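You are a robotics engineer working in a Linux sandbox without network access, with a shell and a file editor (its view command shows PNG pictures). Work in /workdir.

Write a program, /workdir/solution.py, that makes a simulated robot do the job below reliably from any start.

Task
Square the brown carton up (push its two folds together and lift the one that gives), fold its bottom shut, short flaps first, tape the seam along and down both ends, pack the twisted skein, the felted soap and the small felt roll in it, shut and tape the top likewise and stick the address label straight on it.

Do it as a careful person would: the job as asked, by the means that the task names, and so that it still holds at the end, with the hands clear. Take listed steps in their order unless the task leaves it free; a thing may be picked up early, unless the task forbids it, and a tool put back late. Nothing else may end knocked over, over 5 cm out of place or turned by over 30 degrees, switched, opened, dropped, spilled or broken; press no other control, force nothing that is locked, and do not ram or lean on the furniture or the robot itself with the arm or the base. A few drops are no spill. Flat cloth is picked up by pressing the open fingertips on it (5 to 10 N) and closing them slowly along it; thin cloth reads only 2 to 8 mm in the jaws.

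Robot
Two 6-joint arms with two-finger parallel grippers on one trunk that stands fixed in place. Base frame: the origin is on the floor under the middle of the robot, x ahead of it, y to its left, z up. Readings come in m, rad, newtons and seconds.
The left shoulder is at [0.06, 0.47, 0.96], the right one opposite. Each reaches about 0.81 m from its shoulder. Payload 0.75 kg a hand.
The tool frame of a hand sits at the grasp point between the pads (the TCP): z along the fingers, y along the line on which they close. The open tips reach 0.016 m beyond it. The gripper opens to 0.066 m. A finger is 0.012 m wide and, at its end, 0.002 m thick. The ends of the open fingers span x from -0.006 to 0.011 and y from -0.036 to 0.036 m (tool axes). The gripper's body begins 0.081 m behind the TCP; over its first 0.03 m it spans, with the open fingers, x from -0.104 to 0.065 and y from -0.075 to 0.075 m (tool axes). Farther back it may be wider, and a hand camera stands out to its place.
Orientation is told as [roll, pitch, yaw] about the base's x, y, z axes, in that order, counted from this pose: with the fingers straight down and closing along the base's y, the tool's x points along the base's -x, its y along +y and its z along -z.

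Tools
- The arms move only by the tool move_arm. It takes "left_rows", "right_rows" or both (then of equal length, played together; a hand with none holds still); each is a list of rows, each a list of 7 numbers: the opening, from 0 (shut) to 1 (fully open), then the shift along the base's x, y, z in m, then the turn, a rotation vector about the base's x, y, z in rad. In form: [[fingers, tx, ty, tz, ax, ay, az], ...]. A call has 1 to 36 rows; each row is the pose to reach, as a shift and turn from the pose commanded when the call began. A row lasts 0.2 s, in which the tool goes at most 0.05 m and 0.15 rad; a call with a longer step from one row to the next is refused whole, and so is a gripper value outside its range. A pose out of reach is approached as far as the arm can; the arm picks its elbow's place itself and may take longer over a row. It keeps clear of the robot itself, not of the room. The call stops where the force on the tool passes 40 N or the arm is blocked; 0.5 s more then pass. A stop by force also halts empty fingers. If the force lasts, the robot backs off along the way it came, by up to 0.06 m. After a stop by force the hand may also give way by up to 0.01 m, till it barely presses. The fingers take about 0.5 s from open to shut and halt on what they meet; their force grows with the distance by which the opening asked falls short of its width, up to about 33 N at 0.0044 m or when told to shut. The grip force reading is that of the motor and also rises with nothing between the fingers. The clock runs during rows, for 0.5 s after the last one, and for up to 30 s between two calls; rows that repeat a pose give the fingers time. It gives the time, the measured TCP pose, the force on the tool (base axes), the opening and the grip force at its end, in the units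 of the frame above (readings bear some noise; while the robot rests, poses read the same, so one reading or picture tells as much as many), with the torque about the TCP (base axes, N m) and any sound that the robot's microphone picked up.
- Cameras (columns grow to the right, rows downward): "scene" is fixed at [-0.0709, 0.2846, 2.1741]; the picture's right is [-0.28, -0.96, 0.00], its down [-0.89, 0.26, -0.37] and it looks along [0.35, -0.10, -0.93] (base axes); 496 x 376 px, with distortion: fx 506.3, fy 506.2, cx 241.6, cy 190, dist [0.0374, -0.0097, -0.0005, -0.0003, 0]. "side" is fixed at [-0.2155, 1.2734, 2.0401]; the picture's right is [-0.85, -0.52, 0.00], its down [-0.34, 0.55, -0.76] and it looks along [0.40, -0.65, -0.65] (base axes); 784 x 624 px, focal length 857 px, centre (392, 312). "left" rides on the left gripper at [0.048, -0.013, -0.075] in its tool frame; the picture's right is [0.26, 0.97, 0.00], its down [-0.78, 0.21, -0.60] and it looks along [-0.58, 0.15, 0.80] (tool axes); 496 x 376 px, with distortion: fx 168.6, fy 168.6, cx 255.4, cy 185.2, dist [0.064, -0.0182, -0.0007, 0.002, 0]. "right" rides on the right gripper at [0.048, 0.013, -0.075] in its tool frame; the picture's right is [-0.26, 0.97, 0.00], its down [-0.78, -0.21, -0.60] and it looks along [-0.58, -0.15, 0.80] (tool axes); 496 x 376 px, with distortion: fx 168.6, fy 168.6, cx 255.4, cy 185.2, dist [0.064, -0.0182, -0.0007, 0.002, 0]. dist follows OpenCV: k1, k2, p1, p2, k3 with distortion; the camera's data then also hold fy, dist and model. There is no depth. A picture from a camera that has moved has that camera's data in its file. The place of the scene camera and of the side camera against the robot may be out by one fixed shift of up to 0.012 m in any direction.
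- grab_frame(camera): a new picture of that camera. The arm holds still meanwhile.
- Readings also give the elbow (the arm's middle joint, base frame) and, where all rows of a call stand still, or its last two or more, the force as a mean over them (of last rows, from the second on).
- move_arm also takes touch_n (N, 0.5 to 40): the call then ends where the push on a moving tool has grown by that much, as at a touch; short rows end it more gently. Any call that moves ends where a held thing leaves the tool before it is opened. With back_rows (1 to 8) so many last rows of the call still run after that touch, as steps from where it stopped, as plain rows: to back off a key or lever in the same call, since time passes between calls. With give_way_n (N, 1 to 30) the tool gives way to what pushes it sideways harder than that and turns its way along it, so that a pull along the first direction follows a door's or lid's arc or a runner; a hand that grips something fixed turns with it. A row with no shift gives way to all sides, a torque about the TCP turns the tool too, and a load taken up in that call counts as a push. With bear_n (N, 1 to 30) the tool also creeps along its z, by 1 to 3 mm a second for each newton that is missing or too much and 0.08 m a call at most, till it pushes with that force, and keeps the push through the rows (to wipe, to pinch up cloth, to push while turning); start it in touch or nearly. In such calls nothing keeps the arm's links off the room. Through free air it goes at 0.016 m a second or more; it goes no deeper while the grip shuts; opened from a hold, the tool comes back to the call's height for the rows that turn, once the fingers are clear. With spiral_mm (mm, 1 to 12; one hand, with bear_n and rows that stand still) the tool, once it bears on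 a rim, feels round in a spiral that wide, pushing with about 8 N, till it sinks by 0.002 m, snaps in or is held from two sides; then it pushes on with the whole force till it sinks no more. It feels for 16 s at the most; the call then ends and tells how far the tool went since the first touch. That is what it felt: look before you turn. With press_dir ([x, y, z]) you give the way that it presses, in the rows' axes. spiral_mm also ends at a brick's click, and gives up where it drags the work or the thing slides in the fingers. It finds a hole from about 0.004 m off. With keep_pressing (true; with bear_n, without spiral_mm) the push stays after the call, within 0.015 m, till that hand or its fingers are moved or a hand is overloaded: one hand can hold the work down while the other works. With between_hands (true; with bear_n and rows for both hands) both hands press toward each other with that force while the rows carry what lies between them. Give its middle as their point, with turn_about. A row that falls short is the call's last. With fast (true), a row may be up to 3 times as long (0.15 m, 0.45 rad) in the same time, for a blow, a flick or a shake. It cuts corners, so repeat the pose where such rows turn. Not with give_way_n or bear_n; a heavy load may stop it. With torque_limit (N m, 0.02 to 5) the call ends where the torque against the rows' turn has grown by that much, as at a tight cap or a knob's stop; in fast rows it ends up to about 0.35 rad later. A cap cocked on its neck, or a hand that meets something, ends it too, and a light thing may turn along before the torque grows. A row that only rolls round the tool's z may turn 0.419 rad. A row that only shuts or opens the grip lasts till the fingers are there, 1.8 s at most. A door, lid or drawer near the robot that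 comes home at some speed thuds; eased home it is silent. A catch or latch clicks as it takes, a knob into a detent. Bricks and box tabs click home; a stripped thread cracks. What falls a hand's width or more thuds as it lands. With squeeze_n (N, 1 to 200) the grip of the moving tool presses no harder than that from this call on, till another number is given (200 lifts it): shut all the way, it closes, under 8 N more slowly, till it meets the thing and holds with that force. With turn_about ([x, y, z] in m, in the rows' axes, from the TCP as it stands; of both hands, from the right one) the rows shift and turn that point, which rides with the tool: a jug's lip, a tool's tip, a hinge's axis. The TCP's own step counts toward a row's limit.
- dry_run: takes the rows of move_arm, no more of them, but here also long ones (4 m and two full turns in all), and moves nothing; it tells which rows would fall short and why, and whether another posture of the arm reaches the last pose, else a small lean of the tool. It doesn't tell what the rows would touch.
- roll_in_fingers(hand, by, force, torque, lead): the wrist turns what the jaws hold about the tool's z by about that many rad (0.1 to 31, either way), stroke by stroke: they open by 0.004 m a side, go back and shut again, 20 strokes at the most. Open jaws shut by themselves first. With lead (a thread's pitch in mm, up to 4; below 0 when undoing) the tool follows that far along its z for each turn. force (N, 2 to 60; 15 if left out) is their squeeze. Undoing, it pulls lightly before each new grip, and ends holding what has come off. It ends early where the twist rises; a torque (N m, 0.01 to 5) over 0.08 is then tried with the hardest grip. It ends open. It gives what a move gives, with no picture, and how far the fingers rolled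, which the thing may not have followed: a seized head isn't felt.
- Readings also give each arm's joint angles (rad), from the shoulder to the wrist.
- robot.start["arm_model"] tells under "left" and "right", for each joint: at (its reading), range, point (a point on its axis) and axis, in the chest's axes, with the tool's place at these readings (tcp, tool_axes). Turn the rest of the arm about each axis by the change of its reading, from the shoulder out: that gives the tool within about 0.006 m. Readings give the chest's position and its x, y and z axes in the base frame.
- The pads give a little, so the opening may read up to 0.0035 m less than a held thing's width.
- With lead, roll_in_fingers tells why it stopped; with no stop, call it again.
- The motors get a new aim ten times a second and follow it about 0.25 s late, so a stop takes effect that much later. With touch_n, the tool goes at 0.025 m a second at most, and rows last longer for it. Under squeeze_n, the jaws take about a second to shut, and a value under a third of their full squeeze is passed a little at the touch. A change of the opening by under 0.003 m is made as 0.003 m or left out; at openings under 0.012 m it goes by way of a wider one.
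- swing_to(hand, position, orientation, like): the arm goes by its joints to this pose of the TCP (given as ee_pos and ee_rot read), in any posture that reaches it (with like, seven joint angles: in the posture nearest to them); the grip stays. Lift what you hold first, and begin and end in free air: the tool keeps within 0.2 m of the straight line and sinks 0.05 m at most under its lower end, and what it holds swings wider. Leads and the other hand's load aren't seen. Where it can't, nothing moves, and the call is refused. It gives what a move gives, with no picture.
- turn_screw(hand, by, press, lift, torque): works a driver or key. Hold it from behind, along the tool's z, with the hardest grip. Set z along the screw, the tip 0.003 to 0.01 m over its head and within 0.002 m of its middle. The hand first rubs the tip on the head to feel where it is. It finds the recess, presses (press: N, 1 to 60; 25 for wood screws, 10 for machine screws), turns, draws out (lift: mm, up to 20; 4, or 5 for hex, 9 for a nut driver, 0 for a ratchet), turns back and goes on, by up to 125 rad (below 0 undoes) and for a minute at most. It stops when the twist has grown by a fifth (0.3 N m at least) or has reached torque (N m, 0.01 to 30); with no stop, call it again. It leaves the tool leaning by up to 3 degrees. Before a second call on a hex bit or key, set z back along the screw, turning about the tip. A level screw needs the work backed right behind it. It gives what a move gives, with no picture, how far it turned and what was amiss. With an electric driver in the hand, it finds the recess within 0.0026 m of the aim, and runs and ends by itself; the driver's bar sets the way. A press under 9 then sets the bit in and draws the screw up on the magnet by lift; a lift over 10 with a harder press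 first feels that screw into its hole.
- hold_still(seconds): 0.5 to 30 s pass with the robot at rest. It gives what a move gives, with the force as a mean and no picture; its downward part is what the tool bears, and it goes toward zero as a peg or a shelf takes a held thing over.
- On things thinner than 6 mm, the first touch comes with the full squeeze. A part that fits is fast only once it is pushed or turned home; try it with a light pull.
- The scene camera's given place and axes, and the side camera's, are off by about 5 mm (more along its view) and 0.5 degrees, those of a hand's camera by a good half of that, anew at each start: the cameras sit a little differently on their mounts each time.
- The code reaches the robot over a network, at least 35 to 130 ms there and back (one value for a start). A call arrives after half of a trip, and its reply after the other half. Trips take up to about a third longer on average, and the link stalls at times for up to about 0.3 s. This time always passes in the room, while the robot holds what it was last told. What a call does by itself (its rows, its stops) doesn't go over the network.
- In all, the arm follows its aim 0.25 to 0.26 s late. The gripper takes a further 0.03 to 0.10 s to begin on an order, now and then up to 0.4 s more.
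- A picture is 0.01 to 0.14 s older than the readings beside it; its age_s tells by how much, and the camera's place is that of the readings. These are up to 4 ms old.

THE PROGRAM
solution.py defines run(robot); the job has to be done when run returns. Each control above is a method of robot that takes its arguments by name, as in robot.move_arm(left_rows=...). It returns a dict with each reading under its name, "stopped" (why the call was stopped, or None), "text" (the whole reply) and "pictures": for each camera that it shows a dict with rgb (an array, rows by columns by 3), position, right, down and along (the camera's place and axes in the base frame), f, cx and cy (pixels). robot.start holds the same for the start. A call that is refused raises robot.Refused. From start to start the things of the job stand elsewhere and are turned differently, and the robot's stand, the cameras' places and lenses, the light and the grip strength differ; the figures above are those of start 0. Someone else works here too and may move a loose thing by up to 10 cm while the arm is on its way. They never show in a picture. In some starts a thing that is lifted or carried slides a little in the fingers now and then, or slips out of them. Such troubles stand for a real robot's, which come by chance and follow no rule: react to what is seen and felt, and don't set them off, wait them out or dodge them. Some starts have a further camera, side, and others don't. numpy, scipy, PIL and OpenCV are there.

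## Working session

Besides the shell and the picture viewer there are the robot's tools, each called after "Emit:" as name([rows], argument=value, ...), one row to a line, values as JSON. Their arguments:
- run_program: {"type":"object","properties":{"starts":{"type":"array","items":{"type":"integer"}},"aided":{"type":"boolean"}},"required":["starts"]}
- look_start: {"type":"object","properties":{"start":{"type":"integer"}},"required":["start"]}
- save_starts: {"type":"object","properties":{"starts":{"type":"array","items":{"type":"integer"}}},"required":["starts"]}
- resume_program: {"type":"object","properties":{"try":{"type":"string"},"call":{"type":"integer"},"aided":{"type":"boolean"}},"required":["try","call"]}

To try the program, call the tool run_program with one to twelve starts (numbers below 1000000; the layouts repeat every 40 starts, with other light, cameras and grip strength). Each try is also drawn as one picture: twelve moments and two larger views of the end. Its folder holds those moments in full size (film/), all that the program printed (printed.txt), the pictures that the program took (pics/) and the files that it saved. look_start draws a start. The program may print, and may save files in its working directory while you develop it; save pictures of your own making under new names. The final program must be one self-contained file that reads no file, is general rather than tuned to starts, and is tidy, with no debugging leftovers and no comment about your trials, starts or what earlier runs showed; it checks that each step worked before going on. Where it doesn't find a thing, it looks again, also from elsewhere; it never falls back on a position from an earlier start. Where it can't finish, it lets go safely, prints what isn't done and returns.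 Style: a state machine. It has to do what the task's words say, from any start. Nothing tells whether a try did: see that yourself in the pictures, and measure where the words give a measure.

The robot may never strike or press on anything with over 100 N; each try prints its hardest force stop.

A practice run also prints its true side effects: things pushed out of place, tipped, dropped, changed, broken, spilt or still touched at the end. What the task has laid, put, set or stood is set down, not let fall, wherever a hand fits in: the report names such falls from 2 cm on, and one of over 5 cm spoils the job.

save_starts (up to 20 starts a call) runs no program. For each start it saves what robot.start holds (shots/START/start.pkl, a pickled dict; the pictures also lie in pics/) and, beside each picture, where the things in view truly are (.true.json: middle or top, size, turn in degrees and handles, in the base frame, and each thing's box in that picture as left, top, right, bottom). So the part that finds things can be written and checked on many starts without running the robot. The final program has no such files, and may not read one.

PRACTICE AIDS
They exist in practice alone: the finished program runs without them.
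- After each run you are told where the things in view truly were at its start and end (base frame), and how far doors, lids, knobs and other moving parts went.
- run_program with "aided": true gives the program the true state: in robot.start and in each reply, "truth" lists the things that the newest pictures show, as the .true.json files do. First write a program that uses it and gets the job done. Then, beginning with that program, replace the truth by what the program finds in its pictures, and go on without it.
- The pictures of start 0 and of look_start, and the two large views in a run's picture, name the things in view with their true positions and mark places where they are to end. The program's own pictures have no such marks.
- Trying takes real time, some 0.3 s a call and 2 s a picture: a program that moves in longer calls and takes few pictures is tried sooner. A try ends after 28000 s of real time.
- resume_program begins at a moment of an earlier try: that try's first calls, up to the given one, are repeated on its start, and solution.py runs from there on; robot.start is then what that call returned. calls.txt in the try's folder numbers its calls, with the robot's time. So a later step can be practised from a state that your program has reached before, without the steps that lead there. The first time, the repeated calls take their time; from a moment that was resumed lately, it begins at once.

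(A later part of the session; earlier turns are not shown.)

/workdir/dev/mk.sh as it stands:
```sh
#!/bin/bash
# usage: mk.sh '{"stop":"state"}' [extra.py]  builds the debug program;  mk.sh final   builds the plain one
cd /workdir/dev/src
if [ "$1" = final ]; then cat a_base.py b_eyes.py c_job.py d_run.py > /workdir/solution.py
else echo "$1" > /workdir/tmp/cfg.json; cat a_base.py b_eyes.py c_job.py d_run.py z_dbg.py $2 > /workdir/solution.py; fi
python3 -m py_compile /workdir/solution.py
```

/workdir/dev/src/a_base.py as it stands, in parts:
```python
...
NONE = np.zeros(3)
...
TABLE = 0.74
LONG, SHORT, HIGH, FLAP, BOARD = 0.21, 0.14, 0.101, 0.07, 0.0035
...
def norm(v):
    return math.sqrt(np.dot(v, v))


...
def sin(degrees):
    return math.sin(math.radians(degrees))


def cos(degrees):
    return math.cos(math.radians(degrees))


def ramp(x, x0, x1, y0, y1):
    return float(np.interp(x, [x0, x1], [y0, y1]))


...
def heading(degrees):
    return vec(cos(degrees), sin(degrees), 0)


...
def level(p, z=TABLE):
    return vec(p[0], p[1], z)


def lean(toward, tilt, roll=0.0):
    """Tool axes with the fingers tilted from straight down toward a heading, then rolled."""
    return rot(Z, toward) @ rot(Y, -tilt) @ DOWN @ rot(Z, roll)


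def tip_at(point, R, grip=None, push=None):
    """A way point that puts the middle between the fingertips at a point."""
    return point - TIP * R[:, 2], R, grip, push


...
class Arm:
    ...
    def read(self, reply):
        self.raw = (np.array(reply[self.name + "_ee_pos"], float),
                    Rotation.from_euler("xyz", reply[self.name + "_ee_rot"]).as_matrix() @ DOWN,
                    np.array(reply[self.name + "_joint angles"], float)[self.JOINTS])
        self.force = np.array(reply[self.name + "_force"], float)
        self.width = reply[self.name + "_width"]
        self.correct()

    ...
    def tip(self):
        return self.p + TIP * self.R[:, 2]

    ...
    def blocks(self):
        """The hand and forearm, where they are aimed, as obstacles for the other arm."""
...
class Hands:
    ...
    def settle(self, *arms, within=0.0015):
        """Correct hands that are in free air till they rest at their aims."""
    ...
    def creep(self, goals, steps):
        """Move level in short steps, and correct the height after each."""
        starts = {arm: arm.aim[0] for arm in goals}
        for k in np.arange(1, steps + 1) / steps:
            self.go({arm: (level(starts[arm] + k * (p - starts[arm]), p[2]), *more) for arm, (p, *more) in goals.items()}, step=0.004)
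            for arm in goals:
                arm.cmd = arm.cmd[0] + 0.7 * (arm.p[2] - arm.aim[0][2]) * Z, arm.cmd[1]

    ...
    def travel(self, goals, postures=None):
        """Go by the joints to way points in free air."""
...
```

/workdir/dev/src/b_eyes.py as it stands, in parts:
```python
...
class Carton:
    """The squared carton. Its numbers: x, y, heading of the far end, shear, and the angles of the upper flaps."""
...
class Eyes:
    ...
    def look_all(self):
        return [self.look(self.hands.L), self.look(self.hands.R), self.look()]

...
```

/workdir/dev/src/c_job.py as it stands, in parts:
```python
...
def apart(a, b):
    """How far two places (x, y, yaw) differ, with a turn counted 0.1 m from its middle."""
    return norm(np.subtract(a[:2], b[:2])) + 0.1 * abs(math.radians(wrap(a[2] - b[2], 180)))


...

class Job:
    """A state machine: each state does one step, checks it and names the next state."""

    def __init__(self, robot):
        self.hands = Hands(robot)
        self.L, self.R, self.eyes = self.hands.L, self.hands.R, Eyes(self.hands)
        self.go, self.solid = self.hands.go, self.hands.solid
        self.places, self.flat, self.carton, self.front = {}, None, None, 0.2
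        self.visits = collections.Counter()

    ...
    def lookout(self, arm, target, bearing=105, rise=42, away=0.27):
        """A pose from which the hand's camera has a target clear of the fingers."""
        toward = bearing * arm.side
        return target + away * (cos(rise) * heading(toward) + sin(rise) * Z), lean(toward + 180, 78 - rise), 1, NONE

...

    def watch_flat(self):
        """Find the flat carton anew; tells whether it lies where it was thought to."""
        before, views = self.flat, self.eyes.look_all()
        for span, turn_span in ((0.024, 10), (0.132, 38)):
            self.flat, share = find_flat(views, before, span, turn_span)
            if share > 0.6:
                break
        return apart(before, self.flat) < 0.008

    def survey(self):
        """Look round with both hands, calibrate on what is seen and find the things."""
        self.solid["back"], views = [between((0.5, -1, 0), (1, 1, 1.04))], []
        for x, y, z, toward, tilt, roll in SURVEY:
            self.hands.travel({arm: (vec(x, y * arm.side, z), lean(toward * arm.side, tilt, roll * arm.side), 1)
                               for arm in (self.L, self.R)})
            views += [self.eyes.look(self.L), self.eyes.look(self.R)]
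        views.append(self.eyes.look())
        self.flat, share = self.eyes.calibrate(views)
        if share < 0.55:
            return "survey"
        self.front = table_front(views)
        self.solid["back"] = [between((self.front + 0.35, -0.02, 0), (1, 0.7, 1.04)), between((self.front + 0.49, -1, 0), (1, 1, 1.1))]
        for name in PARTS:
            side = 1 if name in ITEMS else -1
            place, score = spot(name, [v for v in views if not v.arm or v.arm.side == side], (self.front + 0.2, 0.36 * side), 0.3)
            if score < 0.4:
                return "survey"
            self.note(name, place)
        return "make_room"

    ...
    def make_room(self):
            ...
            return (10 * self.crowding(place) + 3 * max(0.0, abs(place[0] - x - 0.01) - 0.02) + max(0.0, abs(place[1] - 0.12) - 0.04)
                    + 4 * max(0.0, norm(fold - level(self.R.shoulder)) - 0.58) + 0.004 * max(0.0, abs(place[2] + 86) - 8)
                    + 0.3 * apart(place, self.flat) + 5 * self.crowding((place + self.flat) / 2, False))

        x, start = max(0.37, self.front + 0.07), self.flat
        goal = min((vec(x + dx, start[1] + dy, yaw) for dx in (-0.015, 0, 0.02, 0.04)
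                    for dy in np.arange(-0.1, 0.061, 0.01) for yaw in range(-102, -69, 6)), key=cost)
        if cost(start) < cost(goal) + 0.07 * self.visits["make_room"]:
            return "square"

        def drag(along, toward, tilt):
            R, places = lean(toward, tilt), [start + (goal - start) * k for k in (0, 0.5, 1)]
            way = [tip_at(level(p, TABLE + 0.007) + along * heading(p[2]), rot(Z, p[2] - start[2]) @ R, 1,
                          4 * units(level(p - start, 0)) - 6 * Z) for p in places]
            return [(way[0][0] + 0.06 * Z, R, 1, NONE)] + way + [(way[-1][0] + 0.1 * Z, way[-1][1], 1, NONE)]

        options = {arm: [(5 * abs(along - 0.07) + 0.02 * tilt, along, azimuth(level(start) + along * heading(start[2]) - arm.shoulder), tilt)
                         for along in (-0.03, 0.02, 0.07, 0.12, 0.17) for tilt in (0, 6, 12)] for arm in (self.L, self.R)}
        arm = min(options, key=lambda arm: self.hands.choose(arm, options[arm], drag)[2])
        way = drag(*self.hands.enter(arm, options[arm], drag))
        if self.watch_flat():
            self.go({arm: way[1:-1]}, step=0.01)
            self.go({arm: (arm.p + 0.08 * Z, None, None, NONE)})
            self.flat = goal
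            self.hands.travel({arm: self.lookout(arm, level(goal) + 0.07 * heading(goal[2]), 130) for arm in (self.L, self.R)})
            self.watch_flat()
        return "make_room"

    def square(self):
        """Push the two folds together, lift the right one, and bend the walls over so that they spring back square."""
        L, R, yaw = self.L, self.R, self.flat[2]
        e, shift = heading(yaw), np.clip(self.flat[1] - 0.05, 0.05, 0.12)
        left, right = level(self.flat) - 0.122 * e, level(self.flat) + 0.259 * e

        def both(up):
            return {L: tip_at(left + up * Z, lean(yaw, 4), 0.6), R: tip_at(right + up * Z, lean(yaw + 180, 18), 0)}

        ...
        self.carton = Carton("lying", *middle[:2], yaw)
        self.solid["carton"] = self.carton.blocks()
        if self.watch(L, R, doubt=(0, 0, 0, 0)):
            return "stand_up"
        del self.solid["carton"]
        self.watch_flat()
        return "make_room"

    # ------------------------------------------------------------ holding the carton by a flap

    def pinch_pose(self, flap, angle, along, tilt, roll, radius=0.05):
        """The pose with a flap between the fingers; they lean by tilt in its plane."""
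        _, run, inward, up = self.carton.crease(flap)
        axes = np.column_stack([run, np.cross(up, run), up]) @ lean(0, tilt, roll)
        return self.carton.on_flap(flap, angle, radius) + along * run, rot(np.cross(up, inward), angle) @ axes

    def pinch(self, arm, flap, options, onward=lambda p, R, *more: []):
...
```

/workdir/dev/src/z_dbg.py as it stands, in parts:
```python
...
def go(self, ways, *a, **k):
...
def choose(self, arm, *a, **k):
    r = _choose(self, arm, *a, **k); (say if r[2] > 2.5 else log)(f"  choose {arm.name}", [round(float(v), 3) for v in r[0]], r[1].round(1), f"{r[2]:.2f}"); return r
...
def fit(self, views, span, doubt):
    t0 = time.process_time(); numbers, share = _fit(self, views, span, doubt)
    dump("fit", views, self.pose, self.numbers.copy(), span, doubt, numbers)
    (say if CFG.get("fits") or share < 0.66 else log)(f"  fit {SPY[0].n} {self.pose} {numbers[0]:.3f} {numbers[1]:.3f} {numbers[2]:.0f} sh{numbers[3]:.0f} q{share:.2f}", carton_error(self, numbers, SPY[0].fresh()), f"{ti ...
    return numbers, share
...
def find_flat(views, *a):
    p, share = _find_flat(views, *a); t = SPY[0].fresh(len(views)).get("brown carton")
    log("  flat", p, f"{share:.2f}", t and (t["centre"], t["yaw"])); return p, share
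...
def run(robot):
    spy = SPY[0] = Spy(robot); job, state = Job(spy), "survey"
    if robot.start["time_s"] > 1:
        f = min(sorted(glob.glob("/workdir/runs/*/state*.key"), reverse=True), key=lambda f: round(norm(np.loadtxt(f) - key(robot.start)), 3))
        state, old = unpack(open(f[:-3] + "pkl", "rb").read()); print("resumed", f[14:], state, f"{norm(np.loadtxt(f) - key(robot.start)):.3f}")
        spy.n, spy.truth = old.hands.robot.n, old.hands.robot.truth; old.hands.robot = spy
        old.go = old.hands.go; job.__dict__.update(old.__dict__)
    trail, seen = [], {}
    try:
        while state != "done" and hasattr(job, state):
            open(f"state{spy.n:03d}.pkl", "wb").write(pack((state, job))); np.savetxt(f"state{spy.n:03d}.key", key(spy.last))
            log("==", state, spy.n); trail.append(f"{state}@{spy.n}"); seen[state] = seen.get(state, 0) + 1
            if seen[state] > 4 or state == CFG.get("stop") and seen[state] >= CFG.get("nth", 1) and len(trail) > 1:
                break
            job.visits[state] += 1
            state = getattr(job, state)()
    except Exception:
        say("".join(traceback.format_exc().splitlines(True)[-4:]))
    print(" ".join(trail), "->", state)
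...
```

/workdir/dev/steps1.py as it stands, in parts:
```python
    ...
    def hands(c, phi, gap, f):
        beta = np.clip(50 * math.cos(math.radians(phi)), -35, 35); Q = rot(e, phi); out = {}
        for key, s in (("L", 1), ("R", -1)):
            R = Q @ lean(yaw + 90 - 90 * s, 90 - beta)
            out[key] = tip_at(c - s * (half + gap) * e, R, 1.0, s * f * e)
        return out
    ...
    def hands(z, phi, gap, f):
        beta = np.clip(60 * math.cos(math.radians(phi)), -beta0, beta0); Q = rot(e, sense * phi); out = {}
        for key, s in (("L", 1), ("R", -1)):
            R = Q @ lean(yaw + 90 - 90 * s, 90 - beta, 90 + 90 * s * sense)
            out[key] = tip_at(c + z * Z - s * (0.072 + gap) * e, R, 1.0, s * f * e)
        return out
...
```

```bash
cd /workdir/dev/src && python3 - <<'EOF'
s = open('c_job.py').read()
a = s.index("    def watch_flat(self):"); b = s.index("    def survey(self):")
s = s[:a] + '''    def watch_lying(self):
        """Find the lying carton anew, flat or opened; tells whether it is as it was thought to be."""
        place, opening, views = self.flat, self.opening, self.eyes.look_all()

        def find(angle, span):
            if not angle:
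                return *find_flat(views, place, span, 8 + 230 * span), 0
            numbers, share = lying(place, angle).fit(views, span, np.zeros(4))
            return numbers[:3] + 0.072 * sin(numbers[3]) * heading(numbers[2]), share, 90 + numbers[3]

        others = sorted((a for a in (0, 15, 30, 45, 60, 75, 88) if abs(a - opening) > 5), key=lambda a: abs(a - opening))
        best = place, 0.5, opening
        for angle, span in [(opening, 0.024)] + [(a, 0.06) for a in others[:2]] + [(opening, 0.132)] + [(a, 0.1) for a in others[2:]]:
            best = max(best, find(angle, span), key=lambda found: found[1])
            if best[1] > 0.7:
                break
        self.flat, share, self.opening = best
        self.carton = lying(self.flat, self.opening)
        self.solid["carton"] = self.carton.blocks() if self.opening else []
        return apart(place, self.flat) < 0.008 and abs(self.opening - opening) < 6

    def inspect_lying(self):
        """Look at the lying carton with both hands, and name the step that it is ready for."""
        middle = level(self.flat, TABLE + 0.07 * sin(self.opening)) + 0.07 * cos(self.opening) * heading(self.flat[2])
        self.hands.travel({arm: self.lookout(arm, middle, 125) for arm in (self.L, self.R)})
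        self.watch_lying()
        return "make_room" if self.opening < 20 else "square" if self.opening < 76 else "stand_up"

''' + s[b:]
s = s.replace('''class Job:''', '''def lying(place, opening):
    """The carton that lies on a long wall at a place, with the short walls raised by an angle."""
    return Carton("lying", *(place + 0.072 * cos(opening) * heading(place[2])), opening - 90)


class Job:''')
s = s.replace("self.places, self.flat, self.carton, self.front = {}, None, None, 0.2", "self.places, self.flat, self.opening, self.carton, self.front = {}, None, 0, None, 0.2")
s = s.replace('''            return "square"

        def drag''', '''            return "lift_fold"

        def drag''')
s = s.replace('''        if self.watch_flat():
            self.go({arm: way[1:-1]}, step=0.01)
            self.go({arm: (arm.p + 0.08 * Z, None, None, NONE)})
            self.flat = goal
            self.hands.travel({arm: self.lookout(arm, level(goal) + 0.07 * heading(goal[2]), 130) for arm in (self.L, self.R)})
            self.watch_flat()
        return "make_room"
''', '''        if self.watch_lying():
            self.go({arm: way[1:-1]}, step=0.01)
            self.go({arm: (arm.p + 0.08 * Z, None, None, NONE)})
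            self.flat = goal
        return "inspect_lying"
''')
a = s.index("    def square(self):"); b = s.index("    # ------------------------------------------------------------ holding the carton by a flap")
s = s[:a] + '''    def lift_fold(self):
        """Push the two folds together and lift the right one, till the carton stays ajar."""
        L, R, yaw = self.L, self.R, self.flat[2]
        e, shift = heading(yaw), np.clip(self.flat[1] - 0.05, 0.05, 0.12)
        left, right = level(self.flat) - 0.128 * e, level(self.flat) + 0.268 * e

        def both(up, inward=0.0, force=0.0):
            return {L: tip_at(left + inward * e + up * Z, lean(yaw, 4), 0.6, force * e),
                    R: tip_at(right - inward * e + up * Z, lean(yaw + 180, 14), 0, -force * e)}

        def lifted(angles, effort=1.0):
            ways = {L: [], R: []}
            for angle in angles:
                slide, force = ramp(angle, 30, 70, 0, 1), effort * np.interp(angle, [0, 10, 30, 60, 90], [17, 15, 10, 7, 6])
                arc = SHORT * ((cos(angle) - 1) * e + sin(angle) * Z)
                ways[L].append(tip_at(left + slide * (shift * e + 0.005 * Z), lean(yaw, ramp(angle, 14, 85, 4, 52)), None, force * e))
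                ways[R].append(tip_at(right + slide * (shift * e - 0.012 * Z) + arc, lean(yaw + 180, 14), None, -force * e))
            return ways

        self.hands.travel({arm: (p, axes, 1) for arm, (p, axes, *_) in both(0.09).items()})
        if not self.watch_lying():
            return "inspect_lying"
        self.go(both(0.015), step=0.02, free=True)
        self.hands.settle(L, R, within=0.003)
        self.go(both(-0.006), step=0.005)
        left[2], right[2] = L.tip[2] + 0.0028, R.tip[2] + 0.003 + SHORT * sin(self.opening)
        self.go(both(0.0), step=0.005)
        self.hands.creep(both(0.0, 0.018), 4)
        self.go(both(0.0, 0.02, 2), step=0.005)
        left, right = L.tip, R.tip
        self.go(lifted([0]), step=0.005)
        span = norm(L.tip - R.tip)
        self.go(lifted([2, 4, 6, 8, 10, 14, 18, 22, 26, 30]), step=0.006)
        if 0.005 < span - norm(L.tip - R.tip) < 0.024:
            self.go(lifted([40, 50, 60, 70, 78]), step=0.01)
            back = tip_at(right + shift * e + SHORT * ((cos(40) - 1) * e + sin(40) * Z), R.aim[1], None, NONE)
            self.go({L: (None, None, None, NONE), R: back}, step=0.015)
            self.flat, self.opening = self.flat + shift * e, 42
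        else:
            self.go(lifted([20, 10, 4], 0.4), step=0.01)
        self.go({arm: [(arm.p + k * 0.02 * e + 0.005 * Z, None, None, NONE), (arm.p + k * 0.04 * e + 0.09 * Z,)] for arm, k in ((L, -1), (R, 1))})
        return "inspect_lying"

    def square(self):
        """Bend the walls well over upright by the upper right corner, so that they spring back square."""
        L, R, yaw, start = self.L, self.R, self.flat[2], self.opening
        e, base = heading(yaw), level(self.flat, TABLE + 0.002)

        def wall(angle):
            return cos(angle) * e + sin(angle) * Z

        def backstop(angle, effort, off=0.002):
            return tip_at(base - 0.107 * e + 0.016 * wall(angle) + off * wall(angle + 90), lean(yaw, ramp(angle, 20, 90, 15, 52)), 0.6,
                          effort * ramp(angle, 30, 100, 11, 4) * wall(min(0.0, 0.8 * (angle - 90))))

        def corner(angle, effort, roll, off=0.0):
            """The corner lies between the open fingertips."""
            slope = max(42.0, angle / 2)
            upper = 0.03 / (sin(slope) + cos(slope) * math.tan(math.radians(angle - slope)))
            point = base + (0.108 - upper) * e + 0.146 * wall(angle) - 0.015 * wall(slope + 90) + off * wall(slope)
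            push = 6 * wall(angle + 90) - np.interp(angle, [90, 106, 135], [9, 15, 7]) * wall(angle)
            return tip_at(point, lean(yaw + 180, 90 - slope, roll), 0.45, effort * push)

        def way(roll):
            return [corner(start, 0, roll, 0.07)] + [corner(angle, 0, roll) for angle in (start, 100, 140)]

        (roll,), posture, _ = self.hands.choose(R, [(0.0, 90), (0.0, -90)], way, ["carton"])
        self.hands.travel({L: backstop(start, 0, 0.06), R: way(roll)[0]}, {R: posture})
        self.hands.settle(L, R, within=0.003)
        self.go({L: backstop(start, 0), R: corner(start, 0, roll)}, step=0.012)
        angles = np.linspace(start, 106, 12)
        self.go({L: [backstop(angle, 1) for angle in angles], R: [corner(angle, 1, roll) for angle in angles]}, step=0.01)
        self.go({L: [(L.p - 0.04 * e + 0.03 * Z, None, None, NONE), (L.p - 0.12 * e + 0.18 * Z, lean(yaw, 20))]})
        self.go({R: [corner(angle, 1, roll) for angle in range(110, 141, 5)]}, step=0.01)
        self.go({R: [corner(angle, 0, roll) for angle in range(135, 74, -10)] + [corner(75, 0, roll, 0.07)]}, step=0.02)
        self.opening = 84
        self.solid["carton"] = lying(self.flat, self.opening).blocks()
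        return "inspect_lying"

''' + s[b:]
open('c_job.py', 'w').write(s)
s = open('z_dbg.py').read()
s = s.replace('if seen[state] > 4 or', 'if seen[state] > 6 or')
open('z_dbg.py', 'w').write(s)
EOF
cd /workdir; dev/mk.sh '{"fits":1,"stop":"stand_up"}'
```

```text
(no output)
```

Emit:
run_program(starts=[0,5,21], aided=true)

```text
start 0: the program ran to its end; ended at 215 s after 121 calls; force stops 0; side effects: none; picture: runs/064_start0/film.png
truly, at the start (base frame, m): brown carton middle [0.495, 0.122, 0.742], turned -85.0 degrees; twisted skein middle [0.518, 0.536, 0.758], turned 175.0 degrees; brown carton inside top [0.451, 0.119, 0.813], turned -85.0 degrees; felted soap middle [0.387, 0.399, 0.756], turned 102.0 degrees; small felt roll middle [0.474, 0.335, 0.759], turned -74.0 degrees; address label middle [0.499, -0.385, 0.815], turned -81.0 degrees; leaflet middle [0.709, 0.42, 0.887], turned -88.0 degrees; brown carton left bottom flap middle [0.41, 0.15, 0.748], turned to 0.0 degrees (shut 90.0, open 0.0); brown carton left wall middle [0.492, 0.157, 0.748], turned to 2.0 degrees (shut 90.0, open 0.0); brown carton back bottom flap middle [0.421, -0.024, 0.751], turned to 0.0 degrees (shut 90.0, open 0.0); brown carton left top flap middle [0.574, 0.164, 0.748], turned to 0.0 degrees (shut 90.0, open 0.0); brown carton front bottom flap middle [0.409, 0.115, 0.742], turned to 0.0 degrees (shut 90.0, open 0.0); brown carton front top flap middle [0.581, 0.13, 0.742], turned to 0.0 degrees (shut 90.0, open 0.0); brown carton back wall middle [0.507, -0.017, 0.751], turned to 178.0 degrees (shut 90.0, open 0.0); teal tape gun middle [0.531, -0.195, 0.769], turned -3.0 degrees; brown carton back top flap middle [0.593,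 -0.01, 0.751], turned to 0.0 degrees (shut 90.0, open 0.0)
truly, at the end (base frame, m): brown carton middle [0.397, 0.074, 0.742], turned -95.0 degrees; twisted skein middle [0.518, 0.536, 0.758], turned 175.0 degrees; brown carton inside top [0.353, 0.079, 0.813], turned -95.0 degrees; felted soap middle [0.387, 0.399, 0.756], turned 102.0 degrees; small felt roll middle [0.474, 0.335, 0.759], turned -74.0 degrees; address label middle [0.499, -0.385, 0.815], turned -81.0 degrees; brown carton right wall middle [0.381, -0.099, 0.754], turned to 10.1 degrees (shut 90.0, open 0.0); brown carton back wall middle [0.384, -0.063, 0.77], turned to 169.9 degrees (shut 90.0, open 0.0); brown carton right bottom flap middle [0.299, -0.091, 0.754], turned to -0.0 degrees (shut 90.0, open 0.0); brown carton left wall middle [0.401, 0.111, 0.758], turned to 10.1 degrees (shut 90.0, open 0.0); brown carton right top flap middle [0.463, -0.107, 0.755], turned to 0.9 degrees (shut 90.0, open 0.0); brown carton back bottom flap middle [0.299, -0.055, 0.77], turned to 0.0 degrees (shut 90.0, open 0.0); brown carton back top flap middle [0.47, -0.071, 0.771], turned to -1.2 degrees (shut 90.0, open 0.0); brown carton left bottom flap middle [0.319, 0.118, 0.758], turned to 0.0 degrees (shut 90.0, open 0.0); brown carton left top flap middle [0.483, 0.103, 0.758], turned to 0.0 degrees (shut 90.0, open 0.0); brown carton front bottom flap middle [0.311, 0.083, 0.742], turned to 0.1 degrees (shut 90.0, open 0.0)
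truly, parts that move: brown carton left bottom flap turns from 90 (shut) to 0 (open) degrees: 0 at the start, 0 to 0 on the way, 0 at the end; brown carton left wall turns from 90 (shut) to 0 (open) degrees: 2 at the start, 2 to 86 on the way, 10.1 at the end; brown carton back bottom flap turns from 90 (shut) to 0 (open) degrees: 0 at the start, 0 to 0 on the way, 0 at the end; brown carton left top flap turns from 90 (shut) to 0 (open) degrees: 0 at the start, 0 to 0 on the way, 0 at the end; brown carton front bottom flap turns from 90 (shut) to 0 (open) degrees: 0 at the start, 0 to 0.1 on the way, 0.1 at the end; brown carton front top flap turns from 90 (shut) to 0 (open) degrees: 0 at the start, 0 to 0 on the way, 0 at the end; brown carton back wall turns from 90 (shut) to 0 (open) degrees: 178 at the start, 94 to 178 on the way, 169.9 at the end; brown carton back top flap turns from 90 (shut) to 0 (open) degrees: 0 at the start, -2.3 to 0 on the way, -1.2 at the end
  fit 62 lying 0.422 -0.007 -91 sh-55 q0.84 -6,-0,34@1/-0 -5,1,33@-0/0 -5,2,31@0/0 -6,1,31@1/0 1s
  fit 72 lying 0.398 0.069 -102 sh-5 q0.31 ? ? ? 2,-12,-24@-2/0 1s
  fit 72 lying 0.389 0.040 -91 sh-16 q0.38 -4,9,28@-3/0 ? ? -5,2,3@-2/0 1s
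  fit 72 lying 0.375 -0.020 -96 sh-32 q0.43 ? ? ? -16,-36,11@6/0 1s
  fit 72 lying 0.385 0.165 -91 sh-6 q0.41 ? ? ? ? 1s
  fit 72 lying 0.386 0.000 -91 sh-50 q0.51 -6,-31,28@-0/0 ? ? -8,-3,26@-2/0 1s
  fit 72 lying 0.388 -0.005 -90 sh-69 q0.76 ? ? ? -11,-36,22@-0/0 1s
  fit 82 lying 0.386 0.061 -91 sh-5 q0.38 ? ? ? -4,4,0@-1/0 1s
  fit 82 lying 0.364 0.047 -90 sh-13 q0.38 ? ? ? -26,0,2@-1/0 1s
  fit 82 lying 0.365 -0.019 -94 sh-33 q0.43 ? ? ? ? 1s
  fit 82 lying 0.362 0.164 -87 sh-3 q0.40 ? ? ? ? 1s
  fit 82 lying 0.384 0.008 -88 sh-49 q0.48 ? ? ? -7,-3,25@3/0 1s
  fit 82 lying 0.382 -0.002 -89 sh-66 q0.70 ? ? ? -9,-0,42@8/0 1s
  fit 94 lying 0.382 0.047 -90 sh-8 q0.40 -6,19,37@-1/0 ? ? -3,-0,1@2/0 1s
  fit 94 lying 0.381 0.044 -90 sh-13 q0.38 -7,16,37@-3/0 ? ? -3,3,2@1/0 1s
  fit 94 lying 0.383 -0.033 -86 sh-25 q0.42 ? ? ? ? 0s
  fit 94 lying 0.380 -0.054 -85 sh-4 q0.45 ? ? ? -11,26,-35@8/0 1s
  fit 94 lying 0.377 0.002 -88 sh-48 q0.50 ? ? ? -9,-3,24@9/0 1s
  fit 94 lying 0.379 -0.005 -87 sh-65 q0.69 ? ? ? -8,1,42@7/0 1s
  fit 94 lying 0.383 -0.009 -87 sh-76 q0.86 ? ? ? ? 1s
  fit 98 lying 0.383 -0.006 -86 sh-76 q0.79 ? ? ? ? 1s
  fit 104 lying 0.392 0.045 -95 sh-81 q0.84 ? ? ? ? 1s
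  fit 108 lying 0.392 0.047 -95 sh-81 q0.82 ? ? ? ? 1s
survey@0 make_room@31 inspect_lying@37 make_room@41 lift_fold@41 inspect_lying@58 square@62 inspect_lying@68 square@72 inspect_lying@78 square@82 inspect_lying@90 make_room@94 inspect_lying@100 make_room@104 lift_fold@104 inspect_lying@121 -> inspect_lying

start 5: the program ran to its end; ended at 119 s after 72 calls; force stops 0; side effects: none; picture: runs/064_start5/film.png
truly, at the start (base frame, m): brown carton middle [0.422, 0.247, 0.742], turned -72.0 degrees; twisted skein middle [0.352, 0.605, 0.758], turned 81.0 degrees; brown carton inside top [0.379, 0.233, 0.813], turned -72.0 degrees; felted soap middle [0.432, 0.432, 0.756], turned -76.0 degrees; small felt roll middle [0.483, 0.611, 0.759], turned 141.0 degrees; address label middle [0.499, -0.306, 0.815], turned -103.0 degrees; brown carton back bottom flap middle [0.383, 0.087, 0.751], turned to 0.0 degrees (shut 90.0, open 0.0); brown carton front bottom flap middle [0.34, 0.221, 0.742], turned to 0.0 degrees (shut 90.0, open 0.0); brown carton back wall middle [0.465, 0.114, 0.751], turned to 178.0 degrees (shut 90.0, open 0.0); brown carton left bottom flap middle [0.333, 0.255, 0.748], turned to 0.0 degrees (shut 90.0, open 0.0); brown carton left wall middle [0.411, 0.281, 0.748], turned to 2.0 degrees (shut 90.0, open 0.0); brown carton back top flap middle [0.547, 0.141, 0.751], turned to 0.0 degrees (shut 90.0, open 0.0); teal tape gun middle [0.539, -0.127, 0.769], turned 11.0 degrees; brown carton front top flap middle [0.504, 0.274, 0.742], turned to 0.0 degrees (shut 90.0, open 0.0); brown carton left top flap middle [0.489, 0.306, 0.748], turned to 0.0 degrees (shut 90.0, open 0.0); leaflet middle [0.638, 0.352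, 0.887], turned -85.0 degrees
truly, at the end (base frame, m): brown carton middle [0.411, 0.028, 0.742], turned -69.0 degrees; twisted skein middle [0.352, 0.605, 0.758], turned 81.0 degrees; brown carton inside top [0.37, 0.012, 0.813], turned -69.0 degrees; felted soap middle [0.432, 0.432, 0.756], turned -76.0 degrees; small felt roll middle [0.483, 0.611, 0.759], turned 141.0 degrees; address label middle [0.499, -0.306, 0.815], turned -103.0 degrees; brown carton back bottom flap middle [0.338, -0.022, 0.884], turned to 0.0 degrees (shut 90.0, open 0.0); brown carton right bottom flap middle [0.376, -0.111, 0.812], turned to -0.0 degrees (shut 90.0, open 0.0); brown carton back wall middle [0.419, 0.009, 0.884], turned to 98.5 degrees (shut 90.0, open 0.0); brown carton left bottom flap middle [0.3, 0.089, 0.813], turned to 0.0 degrees (shut 90.0, open 0.0); brown carton left wall middle [0.377, 0.118, 0.813], turned to 81.5 degrees (shut 90.0, open 0.0); brown carton right wall middle [0.453, -0.082, 0.813], turned to 81.5 degrees (shut 90.0, open 0.0); brown carton left top flap middle [0.454, 0.147, 0.813], turned to 0.0 degrees (shut 90.0, open 0.0); brown carton front bottom flap middle [0.331, -0.003, 0.742], turned to 1.2 degrees (shut 90.0, open 0.0); brown carton back top flap middle [0.499, 0.039, 0.885], turned to -1.2 degrees (shut 90.0, open 0.0); brown carton right top flap middle [0.53, -0.052, 0.813], turned to 1.3 degrees (shut 90.0, open 0.0)
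truly, parts that move: brown carton back bottom flap turns from 90 (shut) to 0 (open) degrees: 0 at the start, 0 to 0 on the way, 0 at the end; brown carton front bottom flap turns from 90 (shut) to 0 (open) degrees: 0 at the start, 0 to 1.3 on the way, 1.2 at the end; brown carton back wall turns from 90 (shut) to 0 (open) degrees: 178 at the start, 45 to 178 on the way, 98.5 at the end; brown carton left bottom flap turns from 90 (shut) to 0 (open) degrees: 0 at the start, 0 to 0 on the way, 0 at the end; brown carton left wall turns from 90 (shut) to 0 (open) degrees: 2 at the start, 2 to 135 on the way, 81.5 at the end; brown carton back top flap turns from 90 (shut) to 0 (open) degrees: 0 at the start, -1.3 to 0 on the way, -1.2 at the end; brown carton front top flap turns from 90 (shut) to 0 (open) degrees: 0 at the start, 0 to 0.3 on the way, 0.3 at the end; brown carton left top flap turns from 90 (shut) to 0 (open) degrees: 0 at the start, 0 to 0 on the way, 0 at the end
  choose right [0.17, 53.02, 12.0] [ 0.9  1.2  0.4  0.   1.3 -0. ] 7.79
  fit 62 lying 0.419 0.013 -70 sh-50 q0.85 1,-1,29@1/-0 -0,-1,28@1/0 -1,-0,25@1/0 -1,-0,26@2/1 1s
  fit 72 lying 0.413 0.024 -68 sh-9 q0.79 2,6,2@3/-0 0,3,1@2/0 -3,5,1@2/0 -2,6,1@-0/1 1s
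survey@0 make_room@31 inspect_lying@37 make_room@41 lift_fold@41 inspect_lying@58 square@62 inspect_lying@68 stand_up@72 -> stand_up

start 21: the program ran to its end; ended at 220 s after 138 calls; force stops 0; side effects: none; picture: runs/064_start21/film.png
truly, at the start (base frame, m): brown carton middle [0.483, 0.067, 0.742], turned -98.0 degrees; twisted skein middle [0.428, 0.463, 0.758], turned -109.0 degrees; brown carton inside top [0.438, 0.073, 0.813], turned -98.0 degrees; felted soap middle [0.462, 0.316, 0.756], turned -43.0 degrees; small felt roll middle [0.585, 0.368, 0.759], turned 101.0 degrees; address label middle [0.571, -0.427, 0.815], turned -76.0 degrees; brown carton back bottom flap middle [0.378, -0.06, 0.751], turned to 0.0 degrees (shut 90.0, open 0.0); brown carton back wall middle [0.464, -0.072, 0.751], turned to 178.0 degrees (shut 90.0, open 0.0); brown carton front bottom flap middle [0.397, 0.079, 0.742], turned to 0.0 degrees (shut 90.0, open 0.0); brown carton left bottom flap middle [0.406, 0.113, 0.748], turned to 0.0 degrees (shut 90.0, open 0.0); brown carton back top flap middle [0.549, -0.083, 0.751], turned to 0.0 degrees (shut 90.0, open 0.0); brown carton left wall middle [0.487, 0.102, 0.748], turned to 2.0 degrees (shut 90.0, open 0.0); brown carton front top flap middle [0.568, 0.055, 0.742], turned to 0.0 degrees (shut 90.0, open 0.0); brown carton left top flap middle [0.569, 0.091, 0.748], turned to 0.0 degrees (shut 90.0, open 0.0); leaflet middle [0.734, 0.32, 0.887], turned -90.0 degrees; teal tape gun middle [0.603, -0.22, 0.769], turned 20.0 degrees
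truly, at the end (base frame, m): brown carton middle [0.403, -0.021, 0.742], turned -93.0 degrees; twisted skein middle [0.428, 0.463, 0.758], turned -109.0 degrees; brown carton inside top [0.358, -0.019, 0.813], turned -93.0 degrees; felted soap middle [0.462, 0.316, 0.756], turned -43.0 degrees; small felt roll middle [0.585, 0.368, 0.759], turned 101.0 degrees; address label middle [0.571, -0.427, 0.815], turned -76.0 degrees; brown carton right wall middle [0.394, -0.195, 0.755], turned to 10.9 degrees (shut 90.0, open 0.0); brown carton left wall middle [0.404, 0.015, 0.759], turned to 10.9 degrees (shut 90.0, open 0.0); brown carton back wall middle [0.396, -0.159, 0.772], turned to 169.1 degrees (shut 90.0, open 0.0); brown carton right bottom flap middle [0.312, -0.191, 0.755], turned to -0.0 degrees (shut 90.0, open 0.0); brown carton left bottom flap middle [0.322, 0.019, 0.759], turned to 0.0 degrees (shut 90.0, open 0.0); brown carton right top flap middle [0.477, -0.199, 0.755], turned to -0.0 degrees (shut 90.0, open 0.0); brown carton back bottom flap middle [0.31, -0.155, 0.772], turned to 0.0 degrees (shut 90.0, open 0.0); brown carton left top flap middle [0.487, 0.011, 0.759], turned to 0.0 degrees (shut 90.0, open 0.0); brown carton back top flap middle [0.482, -0.163, 0.772], turned to 0.0 degrees (shut 90.0, open 0.0); brown carton front bottom flap middle [0.316, -0.017, 0.742], turned to 0.0 degrees (shut 90.0, open 0.0)
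truly, parts that move: brown carton back bottom flap turns from 90 (shut) to 0 (open) degrees: 0 at the start, 0 to 0 on the way, 0 at the end; brown carton back wall turns from 90 (shut) to 0 (open) degrees: 178 at the start, 94.9 to 178 on the way, 169.1 at the end; brown carton front bottom flap turns from 90 (shut) to 0 (open) degrees: 0 at the start, 0 to 0 on the way, 0 at the end; brown carton left bottom flap turns from 90 (shut) to 0 (open) degrees: 0 at the start, 0 to 0 on the way, 0 at the end; brown carton back top flap turns from 90 (shut) to 0 (open) degrees: 0 at the start, 0 to 0 on the way, 0 at the end; brown carton left wall turns from 90 (shut) to 0 (open) degrees: 2 at the start, 2 to 85.1 on the way, 10.9 at the end; brown carton front top flap turns from 90 (shut) to 0 (open) degrees: 0 at the start, 0 to 0 on the way, 0 at the end; brown carton left top flap turns from 90 (shut) to 0 (open) degrees: 0 at the start, 0 to 0 on the way, 0 at the end
  fit 62 lying 0.426 -0.022 -94 sh-56 q0.83 -3,-5,36@-0/-0 -2,-3,36@2/0 -0,-2,33@0/0 -1,-4,32@-0/0 1s
  fit 72 lying 0.417 0.027 -94 sh-5 q0.49 -5,19,30@7/0 ? ? -6,-2,0@14/0 1s
  fit 72 lying 0.417 0.014 -93 sh-16 q0.49 -4,5,30@7/0 ? ? -6,-3,3@15/0 1s
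  fit 72 lying 0.419 0.001 -94 sh-27 q0.48 -4,-6,30@2/0 ? ? -3,-2,8@7/0 1s
  fit 72 lying 0.419 -0.104 -91 sh-1 q0.51 ? ? ? -2,33,-19@4/-0 1s
  fit 72 lying 0.417 -0.023 -94 sh-50 q0.54 -6,-31,30@7/0 ? ? -3,-4,26@9/0 1s
  fit 72 lying 0.419 -0.030 -93 sh-64 q0.69 ? ? ? -1,-2,41@5/0 1s
  fit 72 lying 0.420 -0.034 -93 sh-73 q0.85 ? ? ? ? 1s
  fit 76 lying 0.422 -0.032 -92 sh-73 q0.81 ? ? ? ? 1s
  fit 92 lying 0.411 -0.038 -94 sh-67 q0.83 ? -1,-4,43@1/0 0,-1,41@-1/0 -1,-1,43@-0/0 1s
  fit 102 lying 0.408 0.016 -94 sh-5 q0.47 ? ? ? 1,-4,0@1/0 1s
  fit 102 lying 0.406 0.009 -94 sh-14 q0.41 ? ? ? -0,-1,2@2/0 1s
  fit 102 lying 0.402 -0.073 -91 sh-30 q0.52 ? ? ? ? 1s
  fit 102 lying 0.405 -0.112 -91 sh-1 q0.52 ? ? ? -1,-4,-26@7/0 1s
  fit 102 lying 0.406 -0.030 -92 sh-49 q0.52 ? ? ? 0,-5,25@4/0 1s
  fit 102 lying 0.403 -0.040 -92 sh-66 q0.62 ? ? ? -2,-4,42@7/0 1s
  fit 102 lying 0.406 -0.043 -91 sh-79 q0.83 ? ? ? ? 1s
  fit 106 lying 0.407 -0.042 -91 sh-80 q0.82 ? ? ? ? 1s
  fit 122 lying 0.405 -0.059 -94 sh-79 q0.81 ? ? ? ? 1s
  fit 126 lying 0.406 -0.059 -94 sh-79 q0.81 ? ? ? ? 1s
survey@0 make_room@31 inspect_lying@37 make_room@41 lift_fold@41 inspect_lying@58 square@62 inspect_lying@68 make_room@72 lift_fold@72 inspect_lying@88 square@92 inspect_lying@98 make_room@102 lift_fold@102 inspect_lying@118 make_room@122 lift_fold@122 inspect_lying@138 -> inspect_lying
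```

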